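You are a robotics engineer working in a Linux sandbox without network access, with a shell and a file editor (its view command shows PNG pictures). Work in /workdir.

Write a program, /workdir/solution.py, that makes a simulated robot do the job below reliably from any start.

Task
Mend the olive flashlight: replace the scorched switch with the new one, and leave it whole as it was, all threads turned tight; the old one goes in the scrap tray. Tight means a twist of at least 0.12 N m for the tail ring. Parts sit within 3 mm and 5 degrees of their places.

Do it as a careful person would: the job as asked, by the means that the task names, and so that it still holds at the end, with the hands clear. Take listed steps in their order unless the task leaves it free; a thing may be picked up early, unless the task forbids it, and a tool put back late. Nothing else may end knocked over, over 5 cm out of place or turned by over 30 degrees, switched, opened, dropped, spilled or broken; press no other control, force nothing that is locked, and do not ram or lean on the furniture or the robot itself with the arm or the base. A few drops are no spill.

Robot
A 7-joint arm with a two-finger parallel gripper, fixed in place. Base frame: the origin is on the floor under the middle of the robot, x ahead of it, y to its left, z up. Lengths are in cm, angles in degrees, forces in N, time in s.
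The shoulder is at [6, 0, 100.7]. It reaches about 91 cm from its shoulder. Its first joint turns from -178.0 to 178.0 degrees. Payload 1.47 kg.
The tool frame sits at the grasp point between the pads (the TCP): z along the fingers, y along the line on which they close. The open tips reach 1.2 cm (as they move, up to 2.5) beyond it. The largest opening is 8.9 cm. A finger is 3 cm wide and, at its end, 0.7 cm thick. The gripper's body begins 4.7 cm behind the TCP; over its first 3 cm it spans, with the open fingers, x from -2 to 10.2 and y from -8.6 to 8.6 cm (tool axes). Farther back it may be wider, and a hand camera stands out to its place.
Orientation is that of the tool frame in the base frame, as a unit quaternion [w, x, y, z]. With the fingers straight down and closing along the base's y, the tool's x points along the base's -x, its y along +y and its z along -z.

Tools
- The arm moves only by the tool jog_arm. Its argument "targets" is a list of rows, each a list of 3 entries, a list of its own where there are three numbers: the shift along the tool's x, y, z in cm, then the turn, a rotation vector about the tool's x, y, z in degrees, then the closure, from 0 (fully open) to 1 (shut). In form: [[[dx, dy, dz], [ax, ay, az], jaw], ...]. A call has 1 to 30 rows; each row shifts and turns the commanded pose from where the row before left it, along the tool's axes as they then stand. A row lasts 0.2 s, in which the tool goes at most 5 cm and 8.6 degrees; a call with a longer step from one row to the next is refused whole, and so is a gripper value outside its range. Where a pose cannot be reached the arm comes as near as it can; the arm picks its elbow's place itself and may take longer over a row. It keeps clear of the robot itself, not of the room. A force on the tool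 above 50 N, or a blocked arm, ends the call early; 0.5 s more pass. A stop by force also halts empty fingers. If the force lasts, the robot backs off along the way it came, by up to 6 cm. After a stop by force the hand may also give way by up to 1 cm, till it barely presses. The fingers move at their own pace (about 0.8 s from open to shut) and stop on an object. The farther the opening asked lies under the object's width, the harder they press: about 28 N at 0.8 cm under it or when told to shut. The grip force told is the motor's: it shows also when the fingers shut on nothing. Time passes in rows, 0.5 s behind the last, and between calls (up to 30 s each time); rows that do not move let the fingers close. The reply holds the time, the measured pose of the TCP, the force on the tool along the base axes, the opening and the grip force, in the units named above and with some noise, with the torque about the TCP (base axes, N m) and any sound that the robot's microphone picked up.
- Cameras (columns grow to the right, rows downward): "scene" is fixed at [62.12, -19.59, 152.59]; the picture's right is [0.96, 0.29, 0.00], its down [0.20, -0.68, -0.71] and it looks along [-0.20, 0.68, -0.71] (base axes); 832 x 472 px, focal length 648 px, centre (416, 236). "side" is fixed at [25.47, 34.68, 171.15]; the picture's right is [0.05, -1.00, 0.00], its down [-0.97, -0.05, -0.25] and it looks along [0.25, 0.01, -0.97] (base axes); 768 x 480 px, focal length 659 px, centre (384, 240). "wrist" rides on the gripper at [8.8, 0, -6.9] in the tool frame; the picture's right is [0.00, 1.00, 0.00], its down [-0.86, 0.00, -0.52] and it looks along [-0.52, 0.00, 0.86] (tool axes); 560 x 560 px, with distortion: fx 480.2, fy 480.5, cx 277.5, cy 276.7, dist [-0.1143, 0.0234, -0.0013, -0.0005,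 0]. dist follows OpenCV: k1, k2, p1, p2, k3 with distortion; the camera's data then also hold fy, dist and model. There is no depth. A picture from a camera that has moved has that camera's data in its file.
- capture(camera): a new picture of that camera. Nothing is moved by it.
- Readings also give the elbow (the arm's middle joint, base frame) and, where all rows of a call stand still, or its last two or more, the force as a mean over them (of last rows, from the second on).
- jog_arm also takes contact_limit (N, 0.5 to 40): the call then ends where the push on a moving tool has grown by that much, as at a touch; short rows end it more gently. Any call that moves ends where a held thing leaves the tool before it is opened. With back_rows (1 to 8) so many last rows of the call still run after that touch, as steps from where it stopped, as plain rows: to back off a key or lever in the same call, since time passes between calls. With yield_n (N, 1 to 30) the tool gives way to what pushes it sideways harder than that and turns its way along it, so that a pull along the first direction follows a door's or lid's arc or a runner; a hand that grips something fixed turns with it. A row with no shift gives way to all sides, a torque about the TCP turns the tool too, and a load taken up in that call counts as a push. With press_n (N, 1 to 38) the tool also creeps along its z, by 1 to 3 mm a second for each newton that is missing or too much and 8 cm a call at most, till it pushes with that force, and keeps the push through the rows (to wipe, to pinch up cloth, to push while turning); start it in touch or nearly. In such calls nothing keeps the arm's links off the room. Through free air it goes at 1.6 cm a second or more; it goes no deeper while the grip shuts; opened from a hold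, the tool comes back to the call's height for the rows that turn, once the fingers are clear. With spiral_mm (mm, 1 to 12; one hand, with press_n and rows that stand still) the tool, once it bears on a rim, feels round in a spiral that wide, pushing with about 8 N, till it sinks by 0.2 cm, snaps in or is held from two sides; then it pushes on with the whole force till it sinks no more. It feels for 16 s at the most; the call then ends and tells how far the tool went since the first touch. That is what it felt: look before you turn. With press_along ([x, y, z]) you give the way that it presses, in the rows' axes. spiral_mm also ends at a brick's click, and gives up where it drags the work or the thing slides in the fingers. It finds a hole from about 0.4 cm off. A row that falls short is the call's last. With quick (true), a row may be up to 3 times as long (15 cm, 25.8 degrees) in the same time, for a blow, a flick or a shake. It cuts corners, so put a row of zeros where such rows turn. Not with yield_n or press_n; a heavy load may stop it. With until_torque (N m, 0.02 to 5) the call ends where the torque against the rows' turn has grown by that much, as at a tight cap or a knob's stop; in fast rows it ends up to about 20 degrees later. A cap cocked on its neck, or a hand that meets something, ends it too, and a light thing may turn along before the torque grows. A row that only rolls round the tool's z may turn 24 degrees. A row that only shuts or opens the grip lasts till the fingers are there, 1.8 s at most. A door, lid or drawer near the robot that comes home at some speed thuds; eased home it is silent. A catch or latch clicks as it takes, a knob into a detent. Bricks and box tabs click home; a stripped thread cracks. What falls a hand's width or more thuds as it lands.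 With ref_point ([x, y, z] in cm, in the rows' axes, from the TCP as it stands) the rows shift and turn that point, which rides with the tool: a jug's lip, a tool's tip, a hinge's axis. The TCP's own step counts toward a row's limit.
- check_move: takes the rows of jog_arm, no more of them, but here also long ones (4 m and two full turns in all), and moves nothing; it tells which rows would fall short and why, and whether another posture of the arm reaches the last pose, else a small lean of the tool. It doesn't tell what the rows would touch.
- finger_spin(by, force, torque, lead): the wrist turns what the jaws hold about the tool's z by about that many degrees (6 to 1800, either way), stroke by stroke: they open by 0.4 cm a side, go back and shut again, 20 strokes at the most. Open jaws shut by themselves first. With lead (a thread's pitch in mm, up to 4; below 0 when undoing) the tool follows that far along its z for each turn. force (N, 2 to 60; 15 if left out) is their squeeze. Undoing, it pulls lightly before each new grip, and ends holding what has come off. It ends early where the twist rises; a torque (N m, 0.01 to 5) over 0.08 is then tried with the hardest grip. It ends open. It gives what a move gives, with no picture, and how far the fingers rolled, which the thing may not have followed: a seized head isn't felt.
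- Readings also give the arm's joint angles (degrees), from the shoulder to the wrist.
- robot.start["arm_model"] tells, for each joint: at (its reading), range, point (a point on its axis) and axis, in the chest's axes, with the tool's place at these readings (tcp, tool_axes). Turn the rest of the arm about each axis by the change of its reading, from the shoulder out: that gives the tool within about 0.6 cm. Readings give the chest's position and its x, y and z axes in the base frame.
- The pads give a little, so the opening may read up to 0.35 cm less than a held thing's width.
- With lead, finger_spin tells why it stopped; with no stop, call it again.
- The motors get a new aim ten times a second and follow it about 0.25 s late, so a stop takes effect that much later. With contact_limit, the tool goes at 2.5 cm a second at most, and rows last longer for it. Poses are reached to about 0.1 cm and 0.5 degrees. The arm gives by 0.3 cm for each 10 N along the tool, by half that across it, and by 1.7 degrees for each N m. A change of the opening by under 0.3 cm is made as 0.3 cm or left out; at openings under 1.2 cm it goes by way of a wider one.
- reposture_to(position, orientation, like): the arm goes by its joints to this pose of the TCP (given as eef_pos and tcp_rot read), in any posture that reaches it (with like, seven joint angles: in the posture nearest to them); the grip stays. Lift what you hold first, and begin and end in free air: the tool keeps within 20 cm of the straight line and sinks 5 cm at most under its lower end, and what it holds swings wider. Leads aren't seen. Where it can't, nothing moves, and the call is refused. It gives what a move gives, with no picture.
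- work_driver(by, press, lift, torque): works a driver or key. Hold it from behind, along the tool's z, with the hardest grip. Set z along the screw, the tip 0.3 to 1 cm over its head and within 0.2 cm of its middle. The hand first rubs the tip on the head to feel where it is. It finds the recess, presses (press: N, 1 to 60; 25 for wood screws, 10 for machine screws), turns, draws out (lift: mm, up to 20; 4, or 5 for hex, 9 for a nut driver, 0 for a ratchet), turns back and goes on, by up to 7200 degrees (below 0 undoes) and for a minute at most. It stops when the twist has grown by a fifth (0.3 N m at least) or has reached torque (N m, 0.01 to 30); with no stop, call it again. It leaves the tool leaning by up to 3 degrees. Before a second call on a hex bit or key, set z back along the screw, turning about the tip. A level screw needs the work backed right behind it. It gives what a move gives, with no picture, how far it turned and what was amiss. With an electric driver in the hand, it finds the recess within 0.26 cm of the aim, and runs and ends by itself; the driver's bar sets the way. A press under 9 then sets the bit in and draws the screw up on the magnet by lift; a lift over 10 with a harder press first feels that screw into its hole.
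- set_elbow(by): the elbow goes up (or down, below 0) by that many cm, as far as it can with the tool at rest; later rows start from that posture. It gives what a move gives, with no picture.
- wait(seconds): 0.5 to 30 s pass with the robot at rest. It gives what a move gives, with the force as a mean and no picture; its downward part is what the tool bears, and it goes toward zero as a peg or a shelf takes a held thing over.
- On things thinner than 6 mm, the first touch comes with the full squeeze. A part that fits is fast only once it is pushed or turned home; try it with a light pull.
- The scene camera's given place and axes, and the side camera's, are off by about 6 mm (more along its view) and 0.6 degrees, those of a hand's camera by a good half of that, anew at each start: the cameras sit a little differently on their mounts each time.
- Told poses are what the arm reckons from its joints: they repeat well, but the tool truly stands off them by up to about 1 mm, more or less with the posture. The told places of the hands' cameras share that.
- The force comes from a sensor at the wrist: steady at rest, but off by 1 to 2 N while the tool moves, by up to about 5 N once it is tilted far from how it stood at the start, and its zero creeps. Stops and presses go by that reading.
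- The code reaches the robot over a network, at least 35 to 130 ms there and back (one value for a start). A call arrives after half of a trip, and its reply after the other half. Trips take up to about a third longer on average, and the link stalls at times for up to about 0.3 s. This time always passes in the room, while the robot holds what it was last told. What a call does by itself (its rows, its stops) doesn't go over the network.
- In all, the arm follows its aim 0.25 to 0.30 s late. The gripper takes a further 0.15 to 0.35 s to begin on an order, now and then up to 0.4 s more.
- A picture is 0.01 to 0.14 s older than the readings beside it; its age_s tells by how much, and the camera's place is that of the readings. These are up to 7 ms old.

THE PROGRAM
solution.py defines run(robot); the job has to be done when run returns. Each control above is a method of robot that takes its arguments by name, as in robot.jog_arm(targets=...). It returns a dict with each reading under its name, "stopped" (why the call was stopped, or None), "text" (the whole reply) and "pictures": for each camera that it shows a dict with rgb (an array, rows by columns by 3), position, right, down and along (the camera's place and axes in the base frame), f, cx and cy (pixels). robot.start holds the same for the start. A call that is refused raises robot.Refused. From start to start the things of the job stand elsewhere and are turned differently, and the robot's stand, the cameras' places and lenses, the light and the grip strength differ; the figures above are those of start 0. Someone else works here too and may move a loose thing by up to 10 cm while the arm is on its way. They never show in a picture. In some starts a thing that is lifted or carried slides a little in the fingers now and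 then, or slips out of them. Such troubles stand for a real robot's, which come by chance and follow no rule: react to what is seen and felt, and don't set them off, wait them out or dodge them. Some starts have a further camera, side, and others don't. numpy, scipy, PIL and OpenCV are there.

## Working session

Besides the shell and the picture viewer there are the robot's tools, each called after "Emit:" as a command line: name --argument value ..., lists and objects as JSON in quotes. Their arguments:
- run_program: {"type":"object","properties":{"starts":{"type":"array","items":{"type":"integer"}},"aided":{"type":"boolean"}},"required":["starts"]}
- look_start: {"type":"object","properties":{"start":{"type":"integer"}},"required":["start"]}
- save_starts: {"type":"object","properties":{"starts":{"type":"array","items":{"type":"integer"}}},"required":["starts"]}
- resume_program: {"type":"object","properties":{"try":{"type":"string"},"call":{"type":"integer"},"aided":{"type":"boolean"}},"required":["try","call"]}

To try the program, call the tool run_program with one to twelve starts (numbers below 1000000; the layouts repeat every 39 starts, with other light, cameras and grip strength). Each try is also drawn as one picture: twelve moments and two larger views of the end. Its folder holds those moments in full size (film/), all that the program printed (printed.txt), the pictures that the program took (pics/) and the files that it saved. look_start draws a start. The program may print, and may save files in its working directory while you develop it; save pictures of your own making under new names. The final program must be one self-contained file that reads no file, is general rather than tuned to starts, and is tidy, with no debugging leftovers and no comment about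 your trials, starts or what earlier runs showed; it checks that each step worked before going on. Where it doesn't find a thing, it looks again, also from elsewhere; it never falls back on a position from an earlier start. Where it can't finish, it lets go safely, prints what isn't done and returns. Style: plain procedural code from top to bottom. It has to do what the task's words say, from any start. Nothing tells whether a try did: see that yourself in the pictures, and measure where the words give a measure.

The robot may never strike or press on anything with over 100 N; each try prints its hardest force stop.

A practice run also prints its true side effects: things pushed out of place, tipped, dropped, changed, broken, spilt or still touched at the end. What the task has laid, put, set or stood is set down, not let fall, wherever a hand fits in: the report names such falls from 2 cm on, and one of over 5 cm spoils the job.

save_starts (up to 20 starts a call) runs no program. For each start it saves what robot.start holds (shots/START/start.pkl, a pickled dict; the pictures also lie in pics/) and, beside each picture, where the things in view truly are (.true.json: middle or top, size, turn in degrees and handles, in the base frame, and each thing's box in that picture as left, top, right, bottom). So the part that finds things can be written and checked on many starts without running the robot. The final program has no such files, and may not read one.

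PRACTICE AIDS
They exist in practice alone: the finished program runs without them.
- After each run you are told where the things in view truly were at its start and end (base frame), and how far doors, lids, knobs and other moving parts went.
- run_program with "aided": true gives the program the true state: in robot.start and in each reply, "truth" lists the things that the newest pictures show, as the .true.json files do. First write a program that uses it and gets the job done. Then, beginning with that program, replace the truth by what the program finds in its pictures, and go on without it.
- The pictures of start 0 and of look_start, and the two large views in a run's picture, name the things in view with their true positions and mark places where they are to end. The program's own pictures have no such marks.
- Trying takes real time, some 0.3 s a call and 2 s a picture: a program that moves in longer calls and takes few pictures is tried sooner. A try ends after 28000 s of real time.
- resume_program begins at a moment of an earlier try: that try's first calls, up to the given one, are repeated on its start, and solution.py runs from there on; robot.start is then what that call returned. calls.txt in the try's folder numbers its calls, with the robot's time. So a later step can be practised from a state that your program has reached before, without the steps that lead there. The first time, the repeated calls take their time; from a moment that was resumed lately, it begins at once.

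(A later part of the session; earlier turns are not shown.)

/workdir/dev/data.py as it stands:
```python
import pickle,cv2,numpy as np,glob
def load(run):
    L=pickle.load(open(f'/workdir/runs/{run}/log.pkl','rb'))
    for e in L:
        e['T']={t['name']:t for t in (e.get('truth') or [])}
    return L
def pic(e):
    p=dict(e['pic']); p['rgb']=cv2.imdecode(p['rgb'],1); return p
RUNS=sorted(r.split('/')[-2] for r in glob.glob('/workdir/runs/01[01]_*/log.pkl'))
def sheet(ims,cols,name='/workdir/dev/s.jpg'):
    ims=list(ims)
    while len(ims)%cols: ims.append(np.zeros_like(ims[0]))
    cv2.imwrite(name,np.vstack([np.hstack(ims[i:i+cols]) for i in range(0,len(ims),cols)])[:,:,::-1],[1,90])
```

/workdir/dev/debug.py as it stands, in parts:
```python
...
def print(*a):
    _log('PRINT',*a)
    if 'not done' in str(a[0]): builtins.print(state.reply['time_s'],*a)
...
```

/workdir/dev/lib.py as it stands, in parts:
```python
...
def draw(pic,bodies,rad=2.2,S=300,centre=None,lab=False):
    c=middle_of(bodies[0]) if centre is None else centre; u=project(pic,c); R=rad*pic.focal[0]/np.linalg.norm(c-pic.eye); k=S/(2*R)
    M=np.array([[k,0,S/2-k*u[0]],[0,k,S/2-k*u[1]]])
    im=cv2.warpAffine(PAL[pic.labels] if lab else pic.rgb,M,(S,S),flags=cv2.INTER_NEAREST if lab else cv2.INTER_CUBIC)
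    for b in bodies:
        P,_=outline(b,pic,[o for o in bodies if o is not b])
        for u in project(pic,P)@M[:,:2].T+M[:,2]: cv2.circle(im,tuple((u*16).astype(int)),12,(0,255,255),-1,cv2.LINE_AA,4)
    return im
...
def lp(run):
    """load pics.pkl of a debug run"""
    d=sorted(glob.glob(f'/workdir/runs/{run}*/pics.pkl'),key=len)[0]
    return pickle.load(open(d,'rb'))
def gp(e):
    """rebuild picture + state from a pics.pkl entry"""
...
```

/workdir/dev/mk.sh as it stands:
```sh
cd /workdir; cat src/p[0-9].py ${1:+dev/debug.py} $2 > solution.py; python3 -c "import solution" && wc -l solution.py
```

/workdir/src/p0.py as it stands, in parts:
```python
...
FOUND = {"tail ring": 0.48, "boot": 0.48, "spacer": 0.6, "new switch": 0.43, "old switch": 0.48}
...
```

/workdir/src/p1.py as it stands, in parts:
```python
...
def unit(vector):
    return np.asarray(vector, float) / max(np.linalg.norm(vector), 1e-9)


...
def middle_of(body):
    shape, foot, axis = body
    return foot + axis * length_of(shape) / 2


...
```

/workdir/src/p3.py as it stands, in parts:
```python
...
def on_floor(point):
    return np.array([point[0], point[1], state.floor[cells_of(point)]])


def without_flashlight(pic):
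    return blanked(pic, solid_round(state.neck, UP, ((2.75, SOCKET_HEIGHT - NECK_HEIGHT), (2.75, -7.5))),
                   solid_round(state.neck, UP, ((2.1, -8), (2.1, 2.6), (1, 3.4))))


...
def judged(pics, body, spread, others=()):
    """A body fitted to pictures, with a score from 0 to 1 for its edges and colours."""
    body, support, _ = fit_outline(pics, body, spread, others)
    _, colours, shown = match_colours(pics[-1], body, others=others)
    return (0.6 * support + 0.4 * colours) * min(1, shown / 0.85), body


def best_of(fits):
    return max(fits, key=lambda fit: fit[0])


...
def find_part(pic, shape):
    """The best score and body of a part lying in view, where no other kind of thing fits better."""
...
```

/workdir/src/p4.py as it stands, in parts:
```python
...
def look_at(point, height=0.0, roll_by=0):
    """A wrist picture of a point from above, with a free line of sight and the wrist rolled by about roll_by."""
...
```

```bash
cd /workdir && sed -n 900,1311p solution.py
```

```text
            near += [s for s in [spot_tail(look_at(state.neck, height - 4, 120 if near else 0))] if s]
    if len(near) < 2:
        raise Trouble("the olive flashlight was not found")
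    lay_out_map(meeting_point(near) - 2.9 * UP)


def touch_ring():
    """The height of the ring's top, felt with a finger tip on either side of the button."""
    grip(2.3)
    over = state.neck + UP * (2.5 + tip_reach(2.3))
    settle(over + 2.4 * UP, pointing(-UP, bearing(state.neck) - state.reply["joint angles"][6]))
    touched = feel(over - 2.4 * UP, 3)
    height = pose()[0][2] - tip_reach(2.3)
    rise()
    if not touched:
        raise Mishap("the ring's top was not felt")
    return height


def measure_flashlight():
    """Fixes the flashlight's place and the wrist camera's mounting from three sides and a touch."""
    side = np.sign(state.reply["joint angles"][6] + 1e-3)
    pics = [look_at_stack(wrist) for wrist in (120 * side, 0, -120 * side)]
    sightings = [s for s in map(spot_tail, pics) if s]
    if len(sightings) < 2:
        raise Mishap("the flashlight is not under the hand")
    mount = (0.35, 0.35, 0.5, 0.006, 0.006, 0.006)
    tail, support, _ = fit_outline(pics, ("tail", meeting_point(sightings) - 2.9 * UP, UP),
                                   (0.5, 0.5, 0.7, 1e-3, 1e-3, *mount), spans=WIDE_SPANS)
    if support < 0.4:
        raise Mishap("the tail's outline does not fit")
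    state.neck = tail[1]
    state.neck[2] = touch_ring() - 2.5
    tail, support, change = fit_outline(pics, ("tail", state.neck, UP),
                                        (0.3, 0.3, 1e-3, 1e-3, 1e-3, *mount), spans=WIDE_SPANS)
    if support < 0.4:
        raise Mishap("the tail's outline does not fit")
    state.mount = state.mount + change
    lay_out_map(tail[1])
    return [remounted(pic, change) for pic in pics]


def survey(pics):
    """Maps fixture, mat, tray and clutter from high over the flashlight."""
    grip(WIDEST)
    state.views = list(pics)
    too_far = max(0, np.hypot(*(state.neck - state.shoulder)[:2]) - 60)
    place = state.neck + 19 * UP - too_far * heading(bearing(state.neck))
    for wrist in np.sign(state.reply["joint angles"][6] + 1e-3) * np.array([135, 45, -45, -135]):
        travel(place, pointing(-UP, bearing(place) - wrist))
        state.views.append(picture())
    state.plate, _ = find_rectangle(state.views, WHITE, PLATE_HEIGHT, PLATE_SIDES, within=7)
    state.mat, _ = find_rectangle(state.views, BLUE, MAT_HEIGHT, MAT_SIDES)
    state.tray, _ = find_rectangle(state.views, RED, TRAY_RIM, TRAY_SIDES)
    state.views += [picture(camera) for camera in state.casts if camera != "wrist"]
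    state.clutter = carve_clutter(state.views)
    draw_map()
    if not (state.mat.any() and state.tray.any()):
        raise Mishap("the mat or the scrap tray was not found")
    _, body = best_of(find_part(pic, "new switch") for pic in state.views[3:7])
    state.last_seen = dict.fromkeys(GRIPS, state.neck)
    state.last_seen["new switch"] = middle_of(body) if body else map_points(0)[state.mat].mean(0)


def find_tray():
    """Looks at the tray until all of it shows under the hand; returns the picture and the middle of its floor."""
    for attempt in range(5):
        middle = map_points(TRAY_FLOOR)[state.tray].mean(0)
        pic = look_at(middle, state.neck[2] + 12, 90 * (attempt > 1))
        cells, miss = find_rectangle([pic], RED, TRAY_RIM, TRAY_SIDES, within=45)
        if cells.any():
            state.tray = cells
            draw_map()
            if miss < 1.8:
                return pic, map_points(TRAY_FLOOR)[cells].mean(0)
    raise Mishap("the scrap tray was not found")


def locate(shape):
    """Finds a loose part: where it was last seen, then in wider looks. Returns a picture of it and its body."""
    first = on_floor(state.last_seen[shape])
    around = sorted((on_floor(state.neck + 19 * heading(azimuth)) for azimuth in range(0, 360, 60)),
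                    key=lambda point: np.linalg.norm(point - first))
    looks = [(first, 0, 0), (first, 17, 120), (first, 17, 120)] + [(point, 19, 60) for point in around]
    for point, height, roll_by in looks:
        try:
            pic = look_at(point, state.neck[2] + height, roll_by)
            if height:
                state.views.append(pic)
                state.clutter = carve_clutter(state.views)
                draw_map()
            score, body = find_part(pic, shape)
            doubtful = score < 0.62
            if score > FOUND[shape] - 0.07 and (doubtful or height or np.linalg.norm(body[1] - point) > 5):
                pic = look_at(on_floor(middle_of(body)), 0, 70 * doubtful)
                score, body = find_part(pic, shape)
        except Mishap:
            continue
        if score > FOUND[shape]:
            state.last_seen[shape] = middle_of(body)
            return pic, body
    raise Trouble(f"the {shape} was not found")


def in_seat(pic, shape):
    return judged([pic], (shape, state.neck + UP * SEATS[shape], UP), (0.12, 0.12, 0.1, 0.05, 0.05))


def top_of_stack(shapes):
    """A picture of the flashlight and the body on top of it: one of the shapes, or else the empty neck.

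    The part that was handled last may lie askew; where nothing fits, so may any other.
    """
    for look, wrist in enumerate((None, 100, -100, 0)):
        pic = look_at_stack(wrist)
        score, body = best_of(in_seat(pic, shape) for shape in shapes)
        suspects = [shape for shape in shapes if shape == state.handled or look > 1]
        if body[0] != state.handled or score < 0.6:
            askew = [best_pose(pic, shape, state.neck + UP * (SEATS[shape] + over), {15, 30, *RESTS[shape]}, 0.4)
                     for shape in suspects for over in (0.3, 1.0)]
            score, body = best_of([(score + 0.03, body), *askew])
        if score < 0.48:
            score, body = in_seat(pic, "neck")
        if score >= 0.48:
            return pic, body
    raise Mishap("what lies on top of the flashlight is unclear")


def is_seated(body):
    offset = body[1] - state.neck - UP * SEATS[body[0]]
    return np.hypot(*offset[:2]) < 0.28 and abs(offset[2]) < 0.22 and degrees_between(body[2], UP) < 5


# ---------------------------------------------------------------- handling parts

def held_body():
    place, axes = pose()
    shape, foot, axis = state.held
    return shape, place + axes @ foot, axes @ axis


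def hold(body):
    """Closes the fingers on a body and notes where it sits in them."""
    shape, foot, axis = body
    if not GRIPS[shape][2] + 0.15 < grip(GRIPS[shape][2]) < 2 * radius_of(shape) + 0.35:
        raise Mishap(f"the fingers missed the {shape}")
    place, axes = pose()
    state.held = shape, (foot - place) @ axes * (1, 0, 1), unit(axis @ axes * (1, 0, 1))


def release():
    shape, foot, axis = held_body()
    state.last_seen[shape], state.held = foot, None
    grip(max(state.reply["opening"] + 1.3, GRIPS[shape][1]))
    place, axes = pose()
    move(place - 3 * axes[:, 2], step=1.5)


def foot_in_hand(pic):
    """Where the held part shows across the tool's axis, whether or not it has slid down between the fingers."""
    place, axes = pose()
    own = SimpleNamespace(**{**vars(pic), "eye": (pic.eye - place) @ axes, "axes": axes.T @ pic.axes})
    shape, foot, axis = state.held
    fits = [fit_outline([own], (shape, foot + slide * UP, axis), (0.06, 0.08, 0.15, 0.015, 0.015), spans=FINE_SPANS)
            for slide in (0, 0.25, 0.5, 0.75)]
    (_, seen, _), support, _ = max(fits, key=lambda fit: fit[1])
    return foot + np.clip(seen - foot, -0.12, 0.12) * (1, 1, 0) * (0.8 if support > 0.3 else 0)


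def take(pic, body):
    """Picks up a part that was seen in a picture. Tells whether it is held along its axis, ready to be put in."""
    shape = body[0]
    state.last_seen[shape] = middle_of(body)
    stacked = body[1][2] > state.neck[2] - 1
    body = steadied(pic, body, stacked)
    opening = opening_for(shape, body[2][2] < 0.7)
    _, axes, skew = cheapest(grasp_options(body), opening, loose_things(pic, body), back=4.0)
    grip(opening_for(shape, skew))
    travel(grasp_pose(body, axes[:, 1], skew)[0] - 4.0 * axes[:, 2], axes)
    state.tried.append(axes[:, 1])
    near = picture()
    score, closer = judged([near], body, (0.25, 0.25, 0.08, 0.08, 0.08))
    if score < 0.44 or np.linalg.norm(middle_of(closer) - middle_of(body)) > 0.6:
        raise Mishap(f"the {shape} is not where it was seen")
    body = steadied(near, closer, stacked)
    place, axes, _ = grasp_pose(body, axes[:, 1], skew)
    settle(place - 2.6 * axes[:, 2], axes)
    arrived = move(place, axes, step=0.3, contact_limit=4) and settle(place, axes)
    if not arrived and np.linalg.norm(pose()[0] - place) > 0.25:
        raise Mishap(f"something is in the fingers' way at the {shape}")
    hold(body)
    state.tried.clear()
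    move(place + 3.2 * (-axes[:, 2] if stacked and not skew else UP), step=0.8)
    return not skew


def steadied(pic, body, stacked):
    """A body that seems to stand upright on its seat or the floor, refitted as doing exactly so."""
    shape, foot, axis = body
    if shape == "spacer" and axis[2] < 0:
        foot, axis = foot + axis * 1.2, -axis
    ground = state.neck[2] + SEATS[shape] if stacked else on_floor(foot)[2] - SHAPES[shape][0][0] / 2
    if degrees_between(axis, UP) > 6 or abs(foot[2] - ground) > 0.25:
        return shape, foot, axis
    return fit_outline([pic], (shape, np.array([*foot[:2], ground]), UP), (0.2, 0.2, 0.02, 1e-3, 1e-3))[0]


def set_down(pic, spots, upright):
    """Lowers the held part on to the best of some spots until it touches, and lets go."""
    loose = loose_things(pic, held_body())
    place, axes = cheapest(set_down_options(spots, upright), state.reply["opening"] + 1.3, loose, back=3.0)
    travel(place + 2.2 * UP, axes)
    if not move(place + 1.0 * UP, step=0.3, contact_limit=3) or feel(place - 0.8 * UP, 2):
        return release()
    raise Mishap("nothing was felt under the part")


def park():
    pic = look_at(map_points(MAT_HEIGHT)[state.mat].mean(0))
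    set_down(pic, free_spots(pic), upright=True)


def bin_held():
    pic, middle = find_tray()
    set_down(pic, [(0, middle)], upright=False)
    state.binned = True


def put_in(under):
    """Lowers the held part into its seat on the part under it, and tries again where it catches on a rim.

    The part may have slid down between the fingers, so it can touch a little early and still be home.
    """
    shape, _, axis = state.held
    clear = SEATS[under] + length_of(under) + 0.8 - SEATS[shape]
    for nudge in (0, 0, 0, 0.06, -0.06, 0):
        pic = look_at_stack(-60 if shape == "tail ring" else None)
        base, support, _ = fit_outline([pic], (under, state.neck + UP * SEATS[under], UP),
                                       (0.15, 0.15, 0.02, 0.01, 0.01), [held_body()])
        if support < 0.35:
            break
        foot, axes = foot_in_hand(pic), turn(np.cross(pose()[1] @ axis, UP)) @ pose()[1]
        aim = (base[1] + state.neck) / 2 if shape == "tail ring" else base[1]
        place = np.array([*aim[:2], state.neck[2] + SEATS[shape]]) - axes @ (foot + (nudge, 0, 0))
        settle(place + clear * UP, axes)
        if any(feel(place + over * UP, 2.5) for over in (1.1, 0.6, -0.5)) and pose()[0][2] - place[2] < 0.62:
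            return
        move(place + (clear + 0.5) * UP, step=1)
    raise Mishap(f"the {shape} did not go into its seat")


def set_down_here():
    """The last resort: lowers the held part straight down until it touches, and lets go."""
    feel(on_floor(pose()[0]) + 2 * UP, 2)
    release()


def free_hand():
    """Sets down what is held, opens the fingers and backs away."""
    for let_go in (park, park, park, set_down_here):
        try:
            if state.held:
                let_go()
        except (Mishap, Trouble, state.robot.Refused) as error:
            print(error)
    if state.reply["opening"] < 5:
        grip(max(state.reply["opening"] + 1, 3.6))
    place, axes = pose()
    if place[2] < aloft(place)[2] - 3:
        move(place - 2.5 * axes[:, 2], step=1.5)
    rise()


def persist(step, tries):
    """Repeats a step until it tells that its aim is reached; tells whether it was.

    After a mishap the hand is freed, and a part that may be rolling gets a moment to come to rest.
    """
    state.tried.clear()
    for _ in range(tries):
        try:
            if step():
                return True
        except (Mishap, Trouble, state.robot.Refused) as error:
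            print(error)
            free_hand()
            if isinstance(error, Trouble):
                break
            note(state.robot.wait(seconds=2))
    return False


# ---------------------------------------------------------------- the steps of the job

def get_bearings():
    find_flashlight([picture(camera) for camera in state.casts])
    survey(measure_flashlight())
    return True


def unscrew_ring():
    """Turns the ring off stroke by stroke, until a light pull no longer lifts the flashlight with it."""
    grip(GRIPS["tail ring"][1])
    score, tail = judged([look_at_stack(145)], ("tail", state.neck, UP), (0.2, 0.2, 0.3, 0.01, 0.01))
    if score < 0.45:
        raise Mishap("the tail does not show where it was")
    ring = ("tail ring", np.array([*state.neck[:2], max(state.neck[2], tail[1][2] - 0.1)]), UP)
    place, axes, _ = grasp_pose(ring, pose()[1][:, 1], 0)
    if not settle(place, axes):
        raise Mishap("the fingers did not get round the ring")
    for stroke in range(8):
        empty = load()
        if grip(GRIPS["tail ring"][2]) < 3.2 or not roll(-300, PITCH * 300 / 360):
            raise Mishap("the ring did not turn")
        place[2] = pose()[0][2]
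        if stroke >= 3:
            move(place + 0.7 * UP, step=0.3)
            if load() > empty - 1.5:
                hold(("tail ring", pose()[0] - UP * (GRIPS["tail ring"][0] + tip_reach(3.6)), UP))
                state.unscrewed = True
                move(place + 4 * UP, step=0.8)
                park()
                return True
            move(place, step=0.3)
        grip(GRIPS["tail ring"][1])
        roll(300)
        settle(place, axes)
    raise Trouble("the tail ring does not come off")


def take_apart():
    """Takes the uppermost part off the flashlight; tells when its neck is empty."""
    if not state.unscrewed:
        unscrew_ring()
    pic, body = top_of_stack(("tail ring", "boot", "spacer", "old switch"))
    if body[0] == "neck":
        state.neck[:2] = body[1][:2]
        return True
    state.handled = body[0]
    take(pic, body)
    if body[0] == "old switch":
        bin_held()
    else:
        park()
    return False


def scrap_old_switch():
    """Tells whether the old switch was set down in the tray and lies there, and else brings it there."""
    pic, _ = find_tray()
    score, body = find_part(pic, "old switch")
    if score < 0.62:
        pic, body = locate("old switch")
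    if state.binned and depth_in(state.tray)[cells_of(middle_of(body))] > 1:
        return True
    state.binned = False
    take(pic, body)
    bin_held()
    return False


def screw_ring_on():
    """Turns the ring down until the twist is reached; tells whether it then sits as low as it did at first."""
    state.held, state.unscrewed, stopped = None, False, None
    for _ in range(5):
        stopped = note(state.robot.finger_spin(by=1800, force=20, torque=TORQUE, lead=10 * PITCH))["stopped"]
        if stopped:
            break
    grip(5.4)
    rise()
    look_at_stack(0)
    return "torque asked" in (stopped or "") and touch_ring() < state.neck[2] + 2.5 + 0.12


def put_together():
    """Puts the next part on the flashlight; tells when the ring is on and tight."""
    order = ("neck", "new switch", "spacer", "boot", "tail ring")
    if not state.unscrewed:
        unscrew_ring()
    pic, body = top_of_stack(order[1:])
    shape = body[0]
    if shape == "neck" or shape != "tail ring" and is_seated(body):
        shape = order[order.index(shape) + 1]
        pic, body = locate(shape)
    state.handled = shape
    if not take(pic, body):
        park()
        return False
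    put_in(order[order.index(shape) - 1])
    if shape == "tail ring":
        return screw_ring_on()
    release()
    return False


def run(robot):
    start = robot.start
    state.robot, state.reply, state.opening = robot, start, WIDEST
    state.held, state.handled, state.unscrewed, state.binned = None, "tail ring", False, False
    state.tried, state.mount = [], np.zeros(6)
    state.casts = {camera: colour_cast(shot["rgb"]) for camera, shot in start["pictures"].items()}
    state.wrist_eye = (np.array(start["pictures"]["wrist"]["position"]) - pose()[0]) @ pose()[1]
    read_arm_model(start)
    lay_out_map(pose()[0] - 8.5 * UP)
    if not (persist(get_bearings, 3) and persist(take_apart, 14)):
        print("not done: the old switch is not out, the new one is not in, and the flashlight may be open")
        return
    persist(scrap_old_switch, 6)
    whole = persist(put_together, 24)
    scrapped = persist(scrap_old_switch, 4)
    print("the flashlight is whole, with the new switch" if whole else "not done: the flashlight is not back together")
    print("the old switch is in the scrap tray" if scrapped else "not done: the old switch is not in the scrap tray")
```

```bash
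cd /workdir && ls runs | tail -15 && ls runs/031* | head -30; cat dev/debug.py; cat dev/restore.py; cat dev/chaos.py
```

```text
030_start230
030_start231
030_start232
030_start233
030_start234
031_start131
031_start133
031_start134
031_start137
031_start139
031_start141
031_start143
031_start146
031_start149
031_start152
runs/031_start131:
calls.txt
film
film.png
log.txt
pics
pics.pkl
printed.txt
solution.py

runs/031_start133:
calls.txt
film
film.png
log.txt
pics
pics.pkl
printed.txt
solution.py

runs/031_start134:
calls.txt
film
film.png
log.txt
pics
pics.pkl
printed.txt
solution.py



# ======== development logging
import builtins, pickle, functools, traceback
_f=open('log.txt','w'); np.set_printoptions(precision=2,suppress=True,linewidth=200); _n=[0]; _depth=[0]; _T={}; _pics=[]
def _fmt(x):
    if isinstance(x,SimpleNamespace): return f'pic{getattr(x,"n","")}'
    if isinstance(x,np.ndarray): return str(x) if x.size<=7 else (f'z{x[:,2]}y{x[:,1]}' if x.shape==(3,3) else 'arr')
    if isinstance(x,(tuple,list)): return '('+','.join(map(_fmt,x))+')' if len(x)<8 else 'list'
    if isinstance(x,float): return f'{x:.2f}'
    return getattr(x,'__name__',None) or str(x)[:60]
def _log(*a): builtins.print(' '*_depth[0],*a,file=_f,flush=True)
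def print(*a):
    _log('PRINT',*a)
    if 'not done' in str(a[0]): builtins.print(state.reply['time_s'],*a)
def _wrap(name,enter=False):
    f=globals()[name]
    @functools.wraps(f)
    def g(*a,**k):
        if enter: _log('>',name,*map(_fmt,a),'t',state.reply['time_s'],'call',_n[0]); _depth[0]+=1
        try: r=f(*a,**k)
        finally: _depth[0]-=enter
        if not enter: _log(name,*map(_fmt,a),'=',_fmt(r),*(('held',_fmt(state.held)) if name in('hold','check_hold') else ()),*(('at',pose()[0],state.reply['contact_force']) if name in('feel','settle') else ()))
        return r
    globals()[name]=g
for _k in 'find_flashlight measure_flashlight survey find_tray locate take park bin_held put_in free_hand unscrew_ring take_apart scrap_old_switch put_together screw_ring_on release'.split(): _wrap(_k,True)
for _k in 'touch_ring foot_in_hand settle find_part top_of_stack is_seated cheapest free_spots hold feel load find_rectangle steadied'.split(): _wrap(_k)
_fit=fit_outline
def fit_outline(*a,**k):
    import sys
    r=_fit(*a,**k); c=sys._getframe(1).f_code.co_name; c2=sys._getframe(2).f_code.co_name
    if c in('measure_flashlight','put_in'): _log('fit',c,_fmt(r))
    return r
_judged=judged
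def judged(*a,**k):
    import sys
    r=_judged(*a,**k); c=sys._getframe(1).f_code.co_name
    if c in('take','unscrew_ring') or c=='in_seat' and r[0]>0.4: _log('judged',c,_fmt(r))
    return r
_picture=picture
def picture(camera='wrist'):
    p=_picture(camera); p.n=len(_pics); shot=_last[0]['pictures'][camera]
    T={t['name']:t for t in _last[0].get('truth') or []}
    _pics.append(dict(cam=camera,shot={**shot,'rgb':cv2.imencode('.png',shot['rgb'])[1]},pose=pose(),opening=state.reply['opening'],T=T,mount=state.mount,cast=state.casts[camera],held=state.held,
        st={k:(np.packbits(v) if getattr(v,'dtype',0)==bool else v.astype('f2') if k=='clutter' else v.copy()) for k,v in vars(state).items() if k in('neck','corner','mat','tray','plate','clutter')}))
    _log(f'pic{p.n}',camera,pose()[0],'op',state.reply['opening'],*[f"|{n[-6:]} {t['centre']} {t['tilt']}" for n,t in T.items() if 'centre' in t and any(w in n for w in('switch','ring')) and 'solder' not in n and 'fan' not in n and np.hypot(*(np.array(t['centre'])-pose()[0])[:2])<6])
    return p
_last=[None]
class _Robot:
    def __init__(s,r): s.r=r; s.start=r.start; s.Refused=r.Refused
    def __getattr__(s,k):
        def f(**a):
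            _n[0]+=1
            try: r=getattr(s.r,k)(**a)
            except s.r.Refused as e: _log('REFUSED',k,str(e)[:300]); raise
            _last[0]=r
            if k!='capture':
                if r['stopped'] and 'changed by as much' not in r['stopped'] or k=='finger_spin': _log('STOP',k,r['time_s'],r['eef_pos'],r['stopped'],r.get('fingers rolled'),r['moment'])
                for l in r['text'].split('\n'):
                    if 'heard' in l: _log('SOUND',r['time_s'],l)
            return r
        return f
_run=run
def run(robot):
    try: _run(_Robot(robot))
    except Exception: _log(traceback.format_exc()); builtins.print(traceback.format_exc()[-600:])
    pickle.dump(_pics,open('pics.pkl','wb'))

def restore(robot,run_,i,start):
    """state as it was at picture i of an earlier debug run"""
    import glob
    e=pickle.load(open(glob.glob(f'/workdir/runs/{run_}*/pics.pkl')[0],'rb')); st=e[i]['st']
    s0=pickle.load(open(f'/workdir/shots/{start}/start.pkl','rb'))
    state.robot=_Robot(robot); state.reply=s0
    state.wrist_eye = (np.array(s0["pictures"]["wrist"]["position"]) - pose()[0]) @ pose()[1]
    read_arm_model(s0); state.reply=robot.start; state.opening=robot.start['opening']; _last[0]=robot.start
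    state.held, state.handled, state.unscrewed = None, "tail ring", True; state.binned=False
    state.last_seen, state.tried, state.mount, state.views = {}, [], e[i]['mount'], []
    state.casts={x['cam']:x['cast'] for x in e}
    state.neck=st['neck'].copy(); state.corner=st['corner'].copy()
    for k in('mat','tray','plate'): setattr(state,k,np.unpackbits(st[k])[:CELLS*CELLS].reshape(CELLS,CELLS)>0)
    state.clutter=st['clutter'].astype('f4'); draw_map()
    for x in e[:i+1]:
        if x['cam']=='wrist' and x['pose'][0][2]>104: state.views.append(remounted(read_picture({**x['shot'],'rgb':cv2.imdecode(x['shot']['rgb'],1)},x['cast']),x['mount']))
        for n,m in {'tail ring':'tail ring','switch boot':'boot','switch spacer':'spacer','new switch':'new switch','scorched switch':'old switch'}.items():
            if n in x['T']: state.last_seen[m]=np.array(x['T'][n]['centre'])
def truth(n):
    r=state.robot.capture(camera='wrist'); t=[t for t in r.get('truth') or [] if t['name']==n]
    return (np.array(t[0]['centre']),t[0]['tilt']) if t else (None,None)
def run(robot):
    try: experiment(robot)
    except Exception: _log(traceback.format_exc()); builtins.print(traceback.format_exc()[-600:])
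    pickle.dump(_pics,open('pics.pkl','wb'))

# ======== development: let parts fall on purpose
import random
_travel=travel; _drops=[0]; _rng=[None]
def travel(place,axes):
    if _rng[0] is None: _rng[0]=random.Random(int(abs(state.neck[0]*1000+state.mount[0]*1e5)))
    R=_rng[0]
    if state.held and _drops[0]<DROPS and R.random()<0.2:
        _drops[0]+=1; p0=pose()[0]; mode=R.random()
        if mode<0.25: goal=p0+(aloft(p0)-p0)*R.random()
        else: rise(); p0=pose()[0]; goal=p0+(aloft(place)-p0)*R.random()
        n=int(np.linalg.norm(goal-p0)/2)+1; d=((goal-p0)/n@pose()[1]).tolist(); c=closure(); o=float(np.clip(1-(state.reply['opening']+0.8)/WIDEST,0,1))
        rows=[[d,[0,0,0],c if i<n-3 else o] for i in range(n)]+[[[0,0,0],[0,0,0],o]]*4
        _log('CHAOS',state.held[0],'at',goal,'neck',state.neck)
        state.robot.jog_arm(targets=rows[-30:]); note(state.robot.jog_arm(targets=[[[0,0,0],[0,0,0],c]]))
    _travel(place,axes)
DROPS=2
_locate=locate
def locate(shape):
    n={'boot':'switch boot','spacer':'switch spacer','old switch':'scorched switch'}.get(shape,shape)
    try: return _locate(shape)
    finally:
        t=[p['T'][n] for p in _pics if n in p['T']][-1:]
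        _log('TRUE',shape,*[(x['centre'],x['tilt']) for x in t])
```

```bash
cd /workdir && grep -n "CHAOS" runs/031_start139/log.txt; awk '/CHAOS/{f=1} f' runs/031_start139/log.txt | cut -c1-220 | grep -n "old switch" | head -20; cat dev/lib.py
```

```text
51:    CHAOS tail ring at [46.28 46.11 96.41] neck [58.3  38.53 87.92]
112:    CHAOS old switch at [58.95 37.87 96.65] neck [58.3  38.53 87.92]
8:  top_of_stack (tail ring,boot,spacer,old switch) = (pic16,(boot,[58.31 38.53 89.69],[-0.01 -0.    1.  ]))
28:  judged in_seat (0.40,(old switch,[58.37 38.53 87.94],[-0.   -0.01  1.  ]))
29:  top_of_stack (tail ring,boot,spacer,old switch) = (pic19,(spacer,[58.33 38.54 88.73],[ 0. -0.  1.]))
48:  judged in_seat (0.78,(old switch,[58.33 38.5  87.94],[-0.  0.  1.]))
49:  top_of_stack (tail ring,boot,spacer,old switch) = (pic22,(old switch,[58.33 38.5  87.94],[-0.  0.  1.]))
50:  > take pic22 (old switch,[58.33 38.5  87.94],[-0.  0.  1.]) t 218.6 call 143
51:   steadied pic22 (old switch,[58.33 38.5  87.94],[-0.  0.  1.]) True = (old switch,[58.33 38.5  87.92],[-0.  0.  1.])
54:   judged take (0.75,(old switch,[58.3  38.48 87.93],[-0.01  0.01  1.  ]))
55:   steadied pic23 (old switch,[58.3  38.48 87.93],[-0.01  0.01  1.  ]) True = (old switch,[58.29 38.49 87.92],[-0.  0.  1.])
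58:   hold (old switch,[58.29 38.49 87.92],[-0.  0.  1.]) = None held (old switch,[0.05 0.   3.69],[ 0.01 -0.   -1.  ])
62:    CHAOS old switch at [58.95 37.87 96.65] neck [58.3  38.53 87.92]
64: PRINT the old switch slipped from the fingers
69:  top_of_stack (tail ring,boot,spacer,old switch) = (pic24,(neck,[58.29 38.54 87.91],[-0.01  0.    1.  ]))
75:  find_part pic25 old switch = (0.00,None)
76:  > locate old switch t 250.6 call 168
79:   find_part pic26 old switch = (0.72,(old switch,[52.93 42.7  76.26],[0.22 0.49 0.85]))
82:   find_part pic27 old switch = (0.75,(old switch,[53.16 43.6  77.96],[-0.01 -0.56 -0.83]))
83:  TRUE old switch ([53.1, 43.3, 77.1], 33)
84:  > take pic27 (old switch,[53.16 43.6  77.96],[-0.01 -0.56 -0.83]) t 261.1 call 174
85:   steadied pic27 (old switch,[53.16 43.6  77.96],[-0.01 -0.56 -0.83]) False = (old switch,[53.16 43.6  77.96],[-0.01 -0.56 -0.83])
import sys; sys.path.insert(0,'/workdir/dev')
import pickle,glob,time,json
for f in sorted(glob.glob('/workdir/src/p[0-9].py')): exec(compile(open(f).read(),f,'exec'))
from data import load as load_run,RUNS,sheet
import data
np.set_printoptions(precision=2,suppress=True,linewidth=170)
CAL=pickle.load(open('/workdir/dev/cal2.pkl','rb'))
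PAL=np.array([(0,0,0),(255,0,255),(30,30,30),(200,170,120),(255,255,255),(60,160,0),(255,120,0),(200,0,0),(255,255,0),(0,90,255),(110,60,20)],'u1')
def getpic(e,cast,mount=None):
    s=data.pic(e); w='model' in s and s['rgb'].shape[0]==s['rgb'].shape[1]
    p=read_picture(s,cast); p.rgb=s['rgb']
    if w and mount is not None: p=remounted(p,mount)
    if w: p=blanked(p,*finger_solids(*e['pose'],e['opening']))
    return p
def draw(pic,bodies,rad=2.2,S=300,centre=None,lab=False):
    c=middle_of(bodies[0]) if centre is None else centre; u=project(pic,c); R=rad*pic.focal[0]/np.linalg.norm(c-pic.eye); k=S/(2*R)
    M=np.array([[k,0,S/2-k*u[0]],[0,k,S/2-k*u[1]]])
    im=cv2.warpAffine(PAL[pic.labels] if lab else pic.rgb,M,(S,S),flags=cv2.INTER_NEAREST if lab else cv2.INTER_CUBIC)
    for b in bodies:
        P,_=outline(b,pic,[o for o in bodies if o is not b])
        for u in project(pic,P)@M[:,:2].T+M[:,2]: cv2.circle(im,tuple((u*16).astype(int)),12,(0,255,255),-1,cv2.LINE_AA,4)
    return im
def text(im,t):
    im=np.ascontiguousarray(im); cv2.putText(im,t,(3,14),0,0.45,(0,0,0),3); cv2.putText(im,t,(3,14),0,0.45,(255,255,255),1); return im
NAME={'tail ring':'tail ring','switch boot':'boot','switch spacer':'spacer','new switch':'new switch','scorched switch':'old switch'}
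def setup(run):
    L=load_run(run); n=int(run.split('start')[1]); cast=colour_cast(data.pic(L[0])['rgb'])
    c=np.array(L[1]['T']['tail ring']['centre']); state.neck=np.array([c[0],c[1],87.9]); state.corner=state.neck-(45,45,NECK_HEIGHT)
    pics=[getpic(e,cast,CAL[run]) for e in L if e['tag'] in('survey','top','cal')]
    st=pickle.load(open(f'/workdir/shots/{n%39}/start.pkl','rb'))
    fixed=[read_picture(st['pictures'][k],colour_cast(st['pictures'][k]['rgb'])) for k in('scene',)]
    W=[without_flashlight(p) for p in pics]; F=[without_flashlight(p) for p in fixed]
    state.mat,m1=find_rectangle(W,BLUE,MAT_HEIGHT,MAT_SIDES); state.tray,m2=find_rectangle(W,RED,TRAY_RIM,TRAY_SIDES); state.plate,m3=find_rectangle(W,WHITE,PLATE_HEIGHT,PLATE_SIDES,7)
    state.clutter=carve_clutter(W+F); draw_map()
    return L,cast,(m1,m2,m3)
def mapim(extra=None):
    h=state.heights-state.corner[2]; im=cv2.applyColorMap((np.sqrt(h/18).clip(0,1)*255).astype('u1'),cv2.COLORMAP_JET)[...,::-1].copy()
    if extra is not None: im[extra]=255
    return im[::-1,::-1].copy()


def lp(run):
    """load pics.pkl of a debug run"""
    d=sorted(glob.glob(f'/workdir/runs/{run}*/pics.pkl'),key=len)[0]
    return pickle.load(open(d,'rb'))
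def gp(e):
    """rebuild picture + state from a pics.pkl entry"""
    s=dict(e['shot']); s['rgb']=cv2.imdecode(s['rgb'],1)
    p=read_picture(s,e['cast']); p.rgb=s['rgb']
    if e['cam']=='wrist': p=blanked(remounted(p,e['mount']),*finger_solids(*e['pose'],e['opening']))
    st=e['st']
    if 'mat' in st:
        state.neck=st['neck'].copy(); state.corner=st['corner'].copy()
        for k in('mat','tray','plate'): setattr(state,k,np.unpackbits(st[k])[:CELLS*CELLS].reshape(CELLS,CELLS)>0)
        state.clutter=st['clutter'].astype('f4'); draw_map()
    state.held=e['held']
    return p
```

```bash
cd /workdir && sed -n 112,175p runs/031_start139/log.txt | cut -c1-200; cat > dev/t39.py <<'E'
from lib import *
E=lp('031_start139')
ims=[]
for i in (26,27):
    p=gp(E[i]); 
    b=('old switch',np.array([52.93,42.7,76.26]),unit([0.22,0.49,0.85])) if i==26 else ('old switch',np.array([53.16,43.6,77.96]),unit([-0.01,-0.56,-0.83]))
    ims+= [draw(p,[b]),draw(p,[b],lab=True),cv2.resize(p.rgb,(300,300))]
cv2.imwrite('/workdir/dev/s.jpg',np.vstack([np.hstack(ims[:3]),np.hstack(ims[3:])])[...,::-1])
E
cd dev && python3 t39.py
```

```text
    CHAOS old switch at [58.95 37.87 96.65] neck [58.3  38.53 87.92]
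    SOUND 238.9 heard: thud
 PRINT the old switch slipped from the fingers
 > free_hand t 240.1 call 160
 > take_apart t 244.0 call 162
  pic24 wrist [58.29 38.58 96.43] op 3.6
  judged in_seat (0.58,(neck,[58.29 38.54 87.91],[-0.01  0.    1.  ]))
  top_of_stack (tail ring,boot,spacer,old switch) = (pic24,(neck,[58.29 38.54 87.91],[-0.01  0.    1.  ]))
 > scrap_old_switch t 246.0 call 165
  > find_tray t 246.0 call 165
   cheapest list 3.60 = ([66.99 29.85 99.92],z[ 0.15  0.07 -0.99]y[ 0.86 -0.5   0.09])
   pic25 wrist [66.96 29.87 99.92] op 3.6
   find_rectangle (pic25) 7 2.40 (10.30,12.30) = (arr,0.93)
  find_part pic25 old switch = (0.00,None)
  > locate old switch t 250.6 call 168
   cheapest list 3.60 = ([58.91 37.93 96.42],z[ 0.  0. -1.]y[ 0.87 -0.5   0.  ])
   pic26 wrist [59.05 37.76 96.45] op 3.6
   find_part pic26 old switch = (0.72,(old switch,[52.93 42.7  76.26],[0.22 0.49 0.85]))
   cheapest list 3.60 = ([53.16 43.2  96.42],z[ 0.  0. -1.]y[ 0.87 -0.5   0.  ])
   pic27 wrist [53.19 43.12 96.39] op 3.6 |h boot [52.6, 47.7, 77.4] 0 |switch [53.1, 43.3, 77.1] 33
   find_part pic27 old switch = (0.75,(old switch,[53.16 43.6  77.96],[-0.01 -0.56 -0.83]))
  TRUE old switch ([53.1, 43.3, 77.1], 33)
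  > take pic27 (old switch,[53.16 43.6  77.96],[-0.01 -0.56 -0.83]) t 261.1 call 174
   steadied pic27 (old switch,[53.16 43.6  77.96],[-0.01 -0.56 -0.83]) False = (old switch,[53.16 43.6  77.96],[-0.01 -0.56 -0.83])
 PRINT the hand finds no room or reach
 > free_hand t 261.1 call 174
 > scrap_old_switch t 267.9 call 176
  > find_tray t 267.9 call 176
   cheapest list 4.60 = ([67.7  29.68 99.92],z[ 0.15  0.07 -0.99]y[ 0.64 -0.77  0.04])
   pic28 wrist [67.69 29.69 99.89] op 4.61
   find_rectangle (pic28) 7 2.40 (10.30,12.30) = (arr,0.98)
  find_part pic28 old switch = (0.00,None)
  > locate old switch t 270.3 call 179
   cheapest list 4.60 = ([53.14 43.02 96.42],z[ 0.  0. -1.]y[ 0.87 -0.5   0.  ])
   pic29 wrist [53.16 43.03 96.42] op 4.61 |h boot [52.6, 47.7, 77.4] 0 |switch [53.1, 43.3, 77.1] 33
   find_part pic29 old switch = (0.75,(old switch,[53.13 43.59 77.96],[-0.01 -0.56 -0.83]))
  TRUE old switch ([53.1, 43.3, 77.1], 33)
  > take pic29 (old switch,[53.13 43.59 77.96],[-0.01 -0.56 -0.83]) t 273.4 call 182
   steadied pic29 (old switch,[53.13 43.59 77.96],[-0.01 -0.56 -0.83]) False = (old switch,[53.13 43.59 77.96],[-0.01 -0.56 -0.83])
 PRINT the hand finds no room or reach
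 > free_hand t 273.4 call 182
 > scrap_old_switch t 279.3 call 184
  > find_tray t 279.3 call 184
   cheapest list 5.61 = ([67.68 29.65 99.92],z[ 0.15  0.07 -0.99]y[ 0.64 -0.77  0.04])
   pic30 wrist [67.69 29.63 99.97] op 5.6
   find_rectangle (pic30) 7 2.40 (10.30,12.30) = (arr,0.87)
  find_part pic30 old switch = (0.00,None)
  > locate old switch t 281.8 call 187
   cheapest list 5.61 = ([53.12 43.01 96.42],z[ 0.  0. -1.]y[ 0.87 -0.5   0.  ])
   pic31 wrist [53.12 43.06 96.43] op 5.6 |h boot [52.6, 47.7, 77.4] 0 |switch [53.1, 43.3, 77.1] 33
   find_part pic31 old switch = (0.75,(old switch,[53.29 43.55 77.94],[-0.26 -0.5  -0.83]))
  TRUE old switch ([53.1, 43.3, 77.1], 33)
  > take pic31 (old switch,[53.29 43.55 77.94],[-0.26 -0.5  -0.83]) t 285.7 call 190
   steadied pic31 (old switch,[53.29 43.55 77.94],[-0.26 -0.5  -0.83]) False = (old switch,[53.29 43.55 77.94],[-0.26 -0.5  -0.83])
 PRINT the hand finds no room or reach
 > free_hand t 285.7 call 190
 > scrap_old_switch t 290.0 call 191
  > find_tray t 290.0 call 191
   cheapest list 5.61 = ([67.62 29.7  99.92],z[ 0.15  0.07 -0.99]y[ 0.64 -0.77  0.04])
   pic32 wrist [67.66 29.68 99.9 ] op 5.6
   find_rectangle (pic32) 7 2.40 (10.30,12.30) = (arr,0.92)
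  find_part pic32 old switch = (0.00,None)
  > locate old switch t 292.5 call 194
   cheapest list 5.61 = ([53.02 43.04 96.42],z[ 0.  0. -1.]y[ 0.87 -0.5   0.  ])
```

View /workdir/dev/s.jpg

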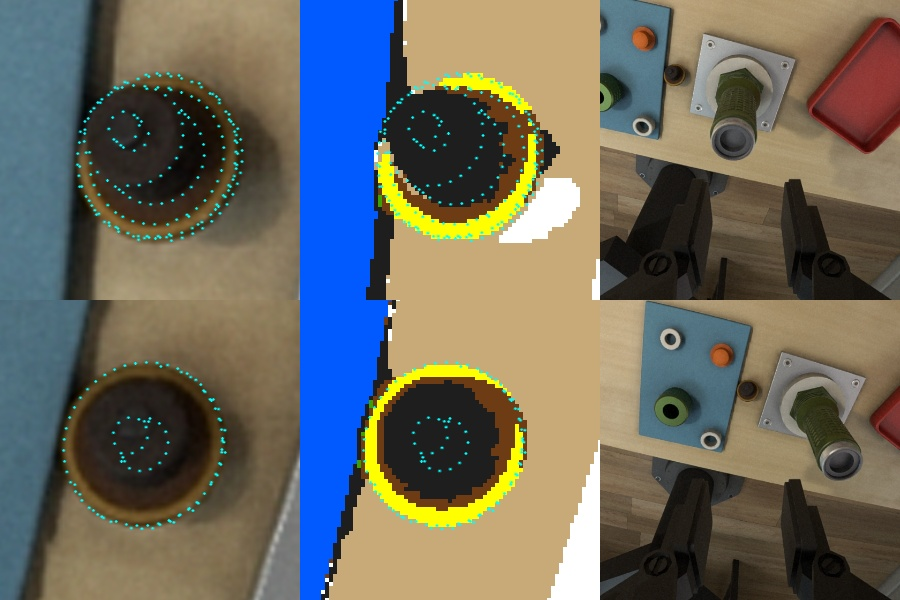

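```bash
cd /workdir && cat > dev/t39.py <<'E'
from lib import *
E=lp('031_start139')
P={i:without_flashlight(gp(E[i])) for i in (26,27,29,31,33,35) if E[i]['cam']=='wrist'}
B={}
for i,p in P.items():
    B[i]=find_part(p,'old switch'); print(i,E[i]['pose'][0],E[i]['pose'][1][:,1],B[i])
for i,j in ((26,27),(26,29),(27,31)):
    for k in (i,j):
        print(i,j,'from',k,judged([P[i],P[j]],B[k][1],(0.3,0.3,0.12,0.12,0.12)), [round(judged([P[m]],B[k][1],(0.3,0.3,0.12,0.12,0.12))[0],2) for m in (i,j)])
E
cd dev && python3 t39.py
```

```text
26 [59.05 37.76 96.45] [ 0.87 -0.5  -0.  ] (np.float64(0.7161239975730754), ('old switch', array([52.93, 42.7 , 76.26]), array([0.22, 0.49, 0.85])))
27 [53.19 43.12 96.39] [ 0.87 -0.5  -0.  ] (np.float64(0.7477665074145239), ('old switch', array([53.16, 43.6 , 77.96]), array([-0.01, -0.56, -0.83])))
29 [53.16 43.03 96.42] [ 0.87 -0.5   0.  ] (np.float64(0.752281813999617), ('old switch', array([53.13, 43.59, 77.96]), array([-0.01, -0.56, -0.83])))
31 [53.12 43.06 96.43] [ 0.87 -0.5  -0.  ] (np.float64(0.7539591044212682), ('old switch', array([53.29, 43.55, 77.94]), array([-0.26, -0.5 , -0.83])))
33 [53.01 43.   96.42] [ 0.87 -0.5  -0.  ] (np.float64(0.7511109824167408), ('old switch', array([53.15, 43.56, 77.96]), array([-0.01, -0.55, -0.84])))
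35 [53.28 42.84 96.41] [ 0.87 -0.5   0.  ] (np.float64(0.7498270252136525), ('old switch', array([53.16, 43.61, 77.96]), array([-0.02, -0.55, -0.84])))
26 27 from 26 (np.float64(0.7293794786496081), ('old switch', array([52.92, 42.72, 76.21]), array([0.19, 0.48, 0.86]))) [np.float64(0.72), np.float64(0.75)]
26 27 from 27 (np.float64(0.687829172157062), ('old switch', array([53.17, 43.55, 77.93]), array([-0.02, -0.55, -0.84]))) [np.float64(0.59), np.float64(0.75)]
26 29 from 26 (np.float64(0.7296219774749568), ('old switch', array([52.91, 42.72, 76.21]), array([0.19, 0.48, 0.86]))) [np.float64(0.72), np.float64(0.75)]
26 29 from 29 (np.float64(0.6716443751309087), ('old switch', array([53.15, 43.54, 77.94]), array([-0.02, -0.54, -0.84]))) [np.float64(0.59), np.float64(0.75)]
27 31 from 27 (np.float64(0.7519909808025286), ('old switch', array([53.14, 43.59, 77.97]), array([-0.01, -0.54, -0.84]))) [np.float64(0.75), np.float64(0.76)]
27 31 from 31 (np.float64(0.7419365249088075), ('old switch', array([53.27, 43.56, 77.95]), array([-0.21, -0.5 , -0.84]))) [np.float64(0.74), np.float64(0.75)]
```

```bash
cd /workdir && cat dev/ed.py && cp -r src src_bak_031 && python3 - <<'E'
import sys; sys.path.insert(0,'dev')
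from ed import *
import glob
f=[x for x in glob.glob('src/p*.py') if 'def locate' in open(x).read()][0]; print(f)
s=open(f).read()
a='''def locate(shape):'''
b='''def look_closer(pic, body, roll_by):
    """A second picture of a part, with its score and body there.

    Seen along its axis a part looks alike either way up, so where the pictures disagree, both together decide.
    """
    near = look_at(on_floor(middle_of(body)), 0, roll_by)
    score, closer = find_part(near, body[0])
    if closer and closer[2] @ body[2] < 0.7 and np.linalg.norm(middle_of(closer) - middle_of(body)) < 1:
        both = [without_flashlight(pic), without_flashlight(near)]
        _, closer = best_of(judged(both, guess, (0.3, 0.3, 0.12, 0.12, 0.12)) for guess in (body, closer))
    return near, score, closer


def locate(shape):'''
assert s.count(a)==1; s=s.replace(a,b)
a='''            doubtful = score < 0.62
            if score > FOUND[shape] - 0.07 and (doubtful or height or np.linalg.norm(body[1] - point) > 5):
                pic = look_at(on_floor(middle_of(body)), 0, 70 * doubtful)
                score, body = find_part(pic, shape)
'''
b='''            doubtful = score < 0.62 or body[2][2] < 0.95
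            if score > FOUND[shape] - 0.07 and (doubtful or height or np.linalg.norm(body[1] - point) > 5):
                pic, score, body = look_closer(pic, body, 70 * doubtful)
'''
assert s.count(a)==1; s=s.replace(a,b)
open(f,'w').write(s)
E
sed -i "s/for _k in 'touch_ring foot_in_hand/for _k in 'look_closer touch_ring foot_in_hand/" dev/debug.py
sh dev/mk.sh d dev/chaos.py
```

```text
def sub(f,a,b):
    f='/workdir/'+f; s=open(f).read(); assert s.count(a)==1,(f,a,s.count(a)); open(f,'w').write(s.replace(a,b))
def fn(f,name,new):
    """replace a top-level function"""
    import re
    f='/workdir/'+f; s=open(f).read(); a=s.index(f'def {name}(') if s.startswith(f'def {name}(') else s.index(f'\ndef {name}(')+1
    m=re.search(r'\n\n\n(?=\S)',s[a:]); b=a+m.start() if m else len(s.rstrip('\n'))
    open(f,'w').write(s[:a]+new.strip('\n')+s[b:] if new else s[:a]+s[b+3:])
src/p4.py
1414 solution.py
```

```bash
cd /workdir && awk '/CHAOS old/{f=1} f' runs/031_start131/log.txt | cut -c1-200 | grep -v "find_rectangle\|steadied" | sed -n 1,60p
```

```text
   CHAOS old switch at [68.18 17.36 99.57] neck [58.39 24.33 87.94]
   SOUND 238.7 heard: thud
 PRINT the old switch slipped from the fingers
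 > free_hand t 240.1 call 167
 > take_apart t 244.2 call 169
  pic25 wrist [58.37 24.36 96.41] op 3.55
  judged in_seat (0.67,(neck,[58.4  24.34 87.93],[ 0.02 -0.03  1.  ]))
  top_of_stack (tail ring,boot,spacer,old switch) = (pic25,(neck,[58.4  24.34 87.93],[ 0.02 -0.03  1.  ]))
 > scrap_old_switch t 246.4 call 172
  > find_tray t 246.4 call 172
   cheapest list 3.60 = ([67.79 17.14 99.94],z[ 0.16  0.05 -0.99]y[0.33 0.94 0.1 ])
   pic26 wrist [67.78 17.15 99.96] op 3.55 |switch [67.8, 17.8, 77.5] 33
  find_part pic26 old switch = (0.53,(old switch,[68.21 17.74 76.61],[-0.34  0.02  0.94]))
  > locate old switch t 250.7 call 175
   cheapest list 3.60 = ([68.2  17.29 96.44],z[ 0.  0. -1.]y[0.34 0.94 0.  ])
   pic27 wrist [68.18 17.24 96.46] op 3.55 |switch [67.8, 17.8, 77.5] 33
   find_part pic27 old switch = (0.55,(old switch,[68.19 17.74 76.62],[-0.33  0.03  0.94]))
   cheapest list 3.60 = ([67.84 17.77 96.44],z[ 0.  0. -1.]y[0.98 0.17 0.  ])
   pic28 wrist [67.88 17.76 96.41] op 3.55 |switch [67.8, 17.8, 77.5] 33
   find_part pic28 old switch = (0.65,(old switch,[68.44 17.81 76.68],[-0.54 -0.03  0.84]))
  TRUE old switch ([67.8, 17.8, 77.5], 33)
  > take pic28 (old switch,[68.44 17.81 76.68],[-0.54 -0.03  0.84]) t 261.2 call 181
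   cheapest list 2.80 arr = ([67.36 17.75 79.32],z[-0.04 -0.   -1.  ]y[ 0.05 -1.   -0.  ],-35)
   pic29 wrist [67.58 17.72 83.36] op 3.84 |switch [67.8, 17.8, 77.5] 33
   judged take (0.67,(old switch,[68.44 17.78 76.69],[-0.55 -0.04  0.84]))
   settle [67.4  17.69 81.91] z[-0.03  0.   -1.  ]y[ 0.06 -1.   -0.01] = True at [67.39 17.71 81.88] [-0.1, -0.3, 0.4]
 PRINT something is in the fingers' way at the old switch
 > free_hand t 275.4 call 190
 > scrap_old_switch t 282.1 call 194
  > find_tray t 282.1 call 194
   cheapest list 4.84 = ([67.79 17.14 99.94],z[ 0.16  0.05 -0.99]y[ 0.64 -0.77  0.07])
   pic30 wrist [67.79 17.14 99.97] op 4.83 |switch [67.8, 17.8, 77.5] 33
  find_part pic30 old switch = (0.72,(old switch,[68.57 17.82 76.68],[-0.55 -0.02  0.84]))
  > take pic30 (old switch,[68.57 17.82 76.68],[-0.55 -0.02  0.84]) t 284.8 call 197
   cheapest list 2.50 arr = ([67.46 17.78 79.31],z[-0.03 -0.   -1.  ]y[ 0.04 -1.    0.  ],-35)
   pic31 wrist [67.65 17.84 83.35] op 3.44 |switch [67.8, 17.8, 77.5] 33
   judged take (0.68,(old switch,[68.45 17.81 76.69],[-0.55 -0.04  0.84]))
   settle [67.42 17.7  81.92] z[-0.03  0.01 -1.  ]y[ 0.05 -1.   -0.01] = True at [67.34 17.68 81.82] [0.0, -0.6, 0.4]
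 PRINT something is in the fingers' way at the old switch
 > free_hand t 296.9 call 206
 > scrap_old_switch t 303.5 call 210
  > find_tray t 303.5 call 210
   cheapest list 4.44 = ([68.29 17.38 99.94],z[ 0.16  0.05 -0.99]y[ 0.64 -0.77  0.07])
   pic32 wrist [68.29 17.39 99.97] op 4.45 |switch [67.9, 17.9, 77.5] 33
  find_part pic32 old switch = (0.67,(old switch,[68.65 17.88 76.69],[-0.55 -0.02  0.83]))
  > take pic32 (old switch,[68.65 17.88 76.69],[-0.55 -0.02  0.83]) t 306.2 call 213
   cheapest list 2.20 arr = ([67.51 17.84 79.3 ],z[-0.02 -0.   -1.  ]y[ 0.03 -1.    0.  ],-35)
   pic33 wrist [67.6  17.81 83.28] op 3.17 |switch [67.9, 17.9, 77.5] 33
   judged take (0.68,(old switch,[68.52 17.83 76.69],[-0.55 -0.04  0.84]))
   settle [67.48 17.71 81.91] z[-0.03  0.01 -1.  ]y[ 0.04 -1.   -0.02] = True at [67.39 17.8  81.96] [0.0, -0.1, 0.3]
 PRINT something is in the fingers' way at the old switch
 > free_hand t 319.2 call 222
 > scrap_old_switch t 325.8 call 226
  > find_tray t 325.8 call 226
   cheapest list 4.17 = ([68.37 17.51 99.94],z[ 0.16  0.05 -0.99]y[ 0.64 -0.77  0.07])
   pic34 wrist [68.41 17.53 99.91] op 4.16 |switch [67.9, 17.9, 77.5] 33
  find_part pic34 old switch = (0.72,(old switch,[68.65 17.89 76.68],[-0.55 -0.01  0.84]))
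  > take pic34 (old switch,[68.65 17.89 76.68],[-0.55 -0.01  0.84]) t 328.6 call 229
   cheapest list 1.90 arr = ([67.52 17.86 79.31],z[-0.03 -0.   -1.  ]y[ 0.02 -1.    0.  ],-35)
   pic35 wrist [67.66 17.88 83.31] op 2.85 |switch [67.9, 17.9, 77.5] 33
```

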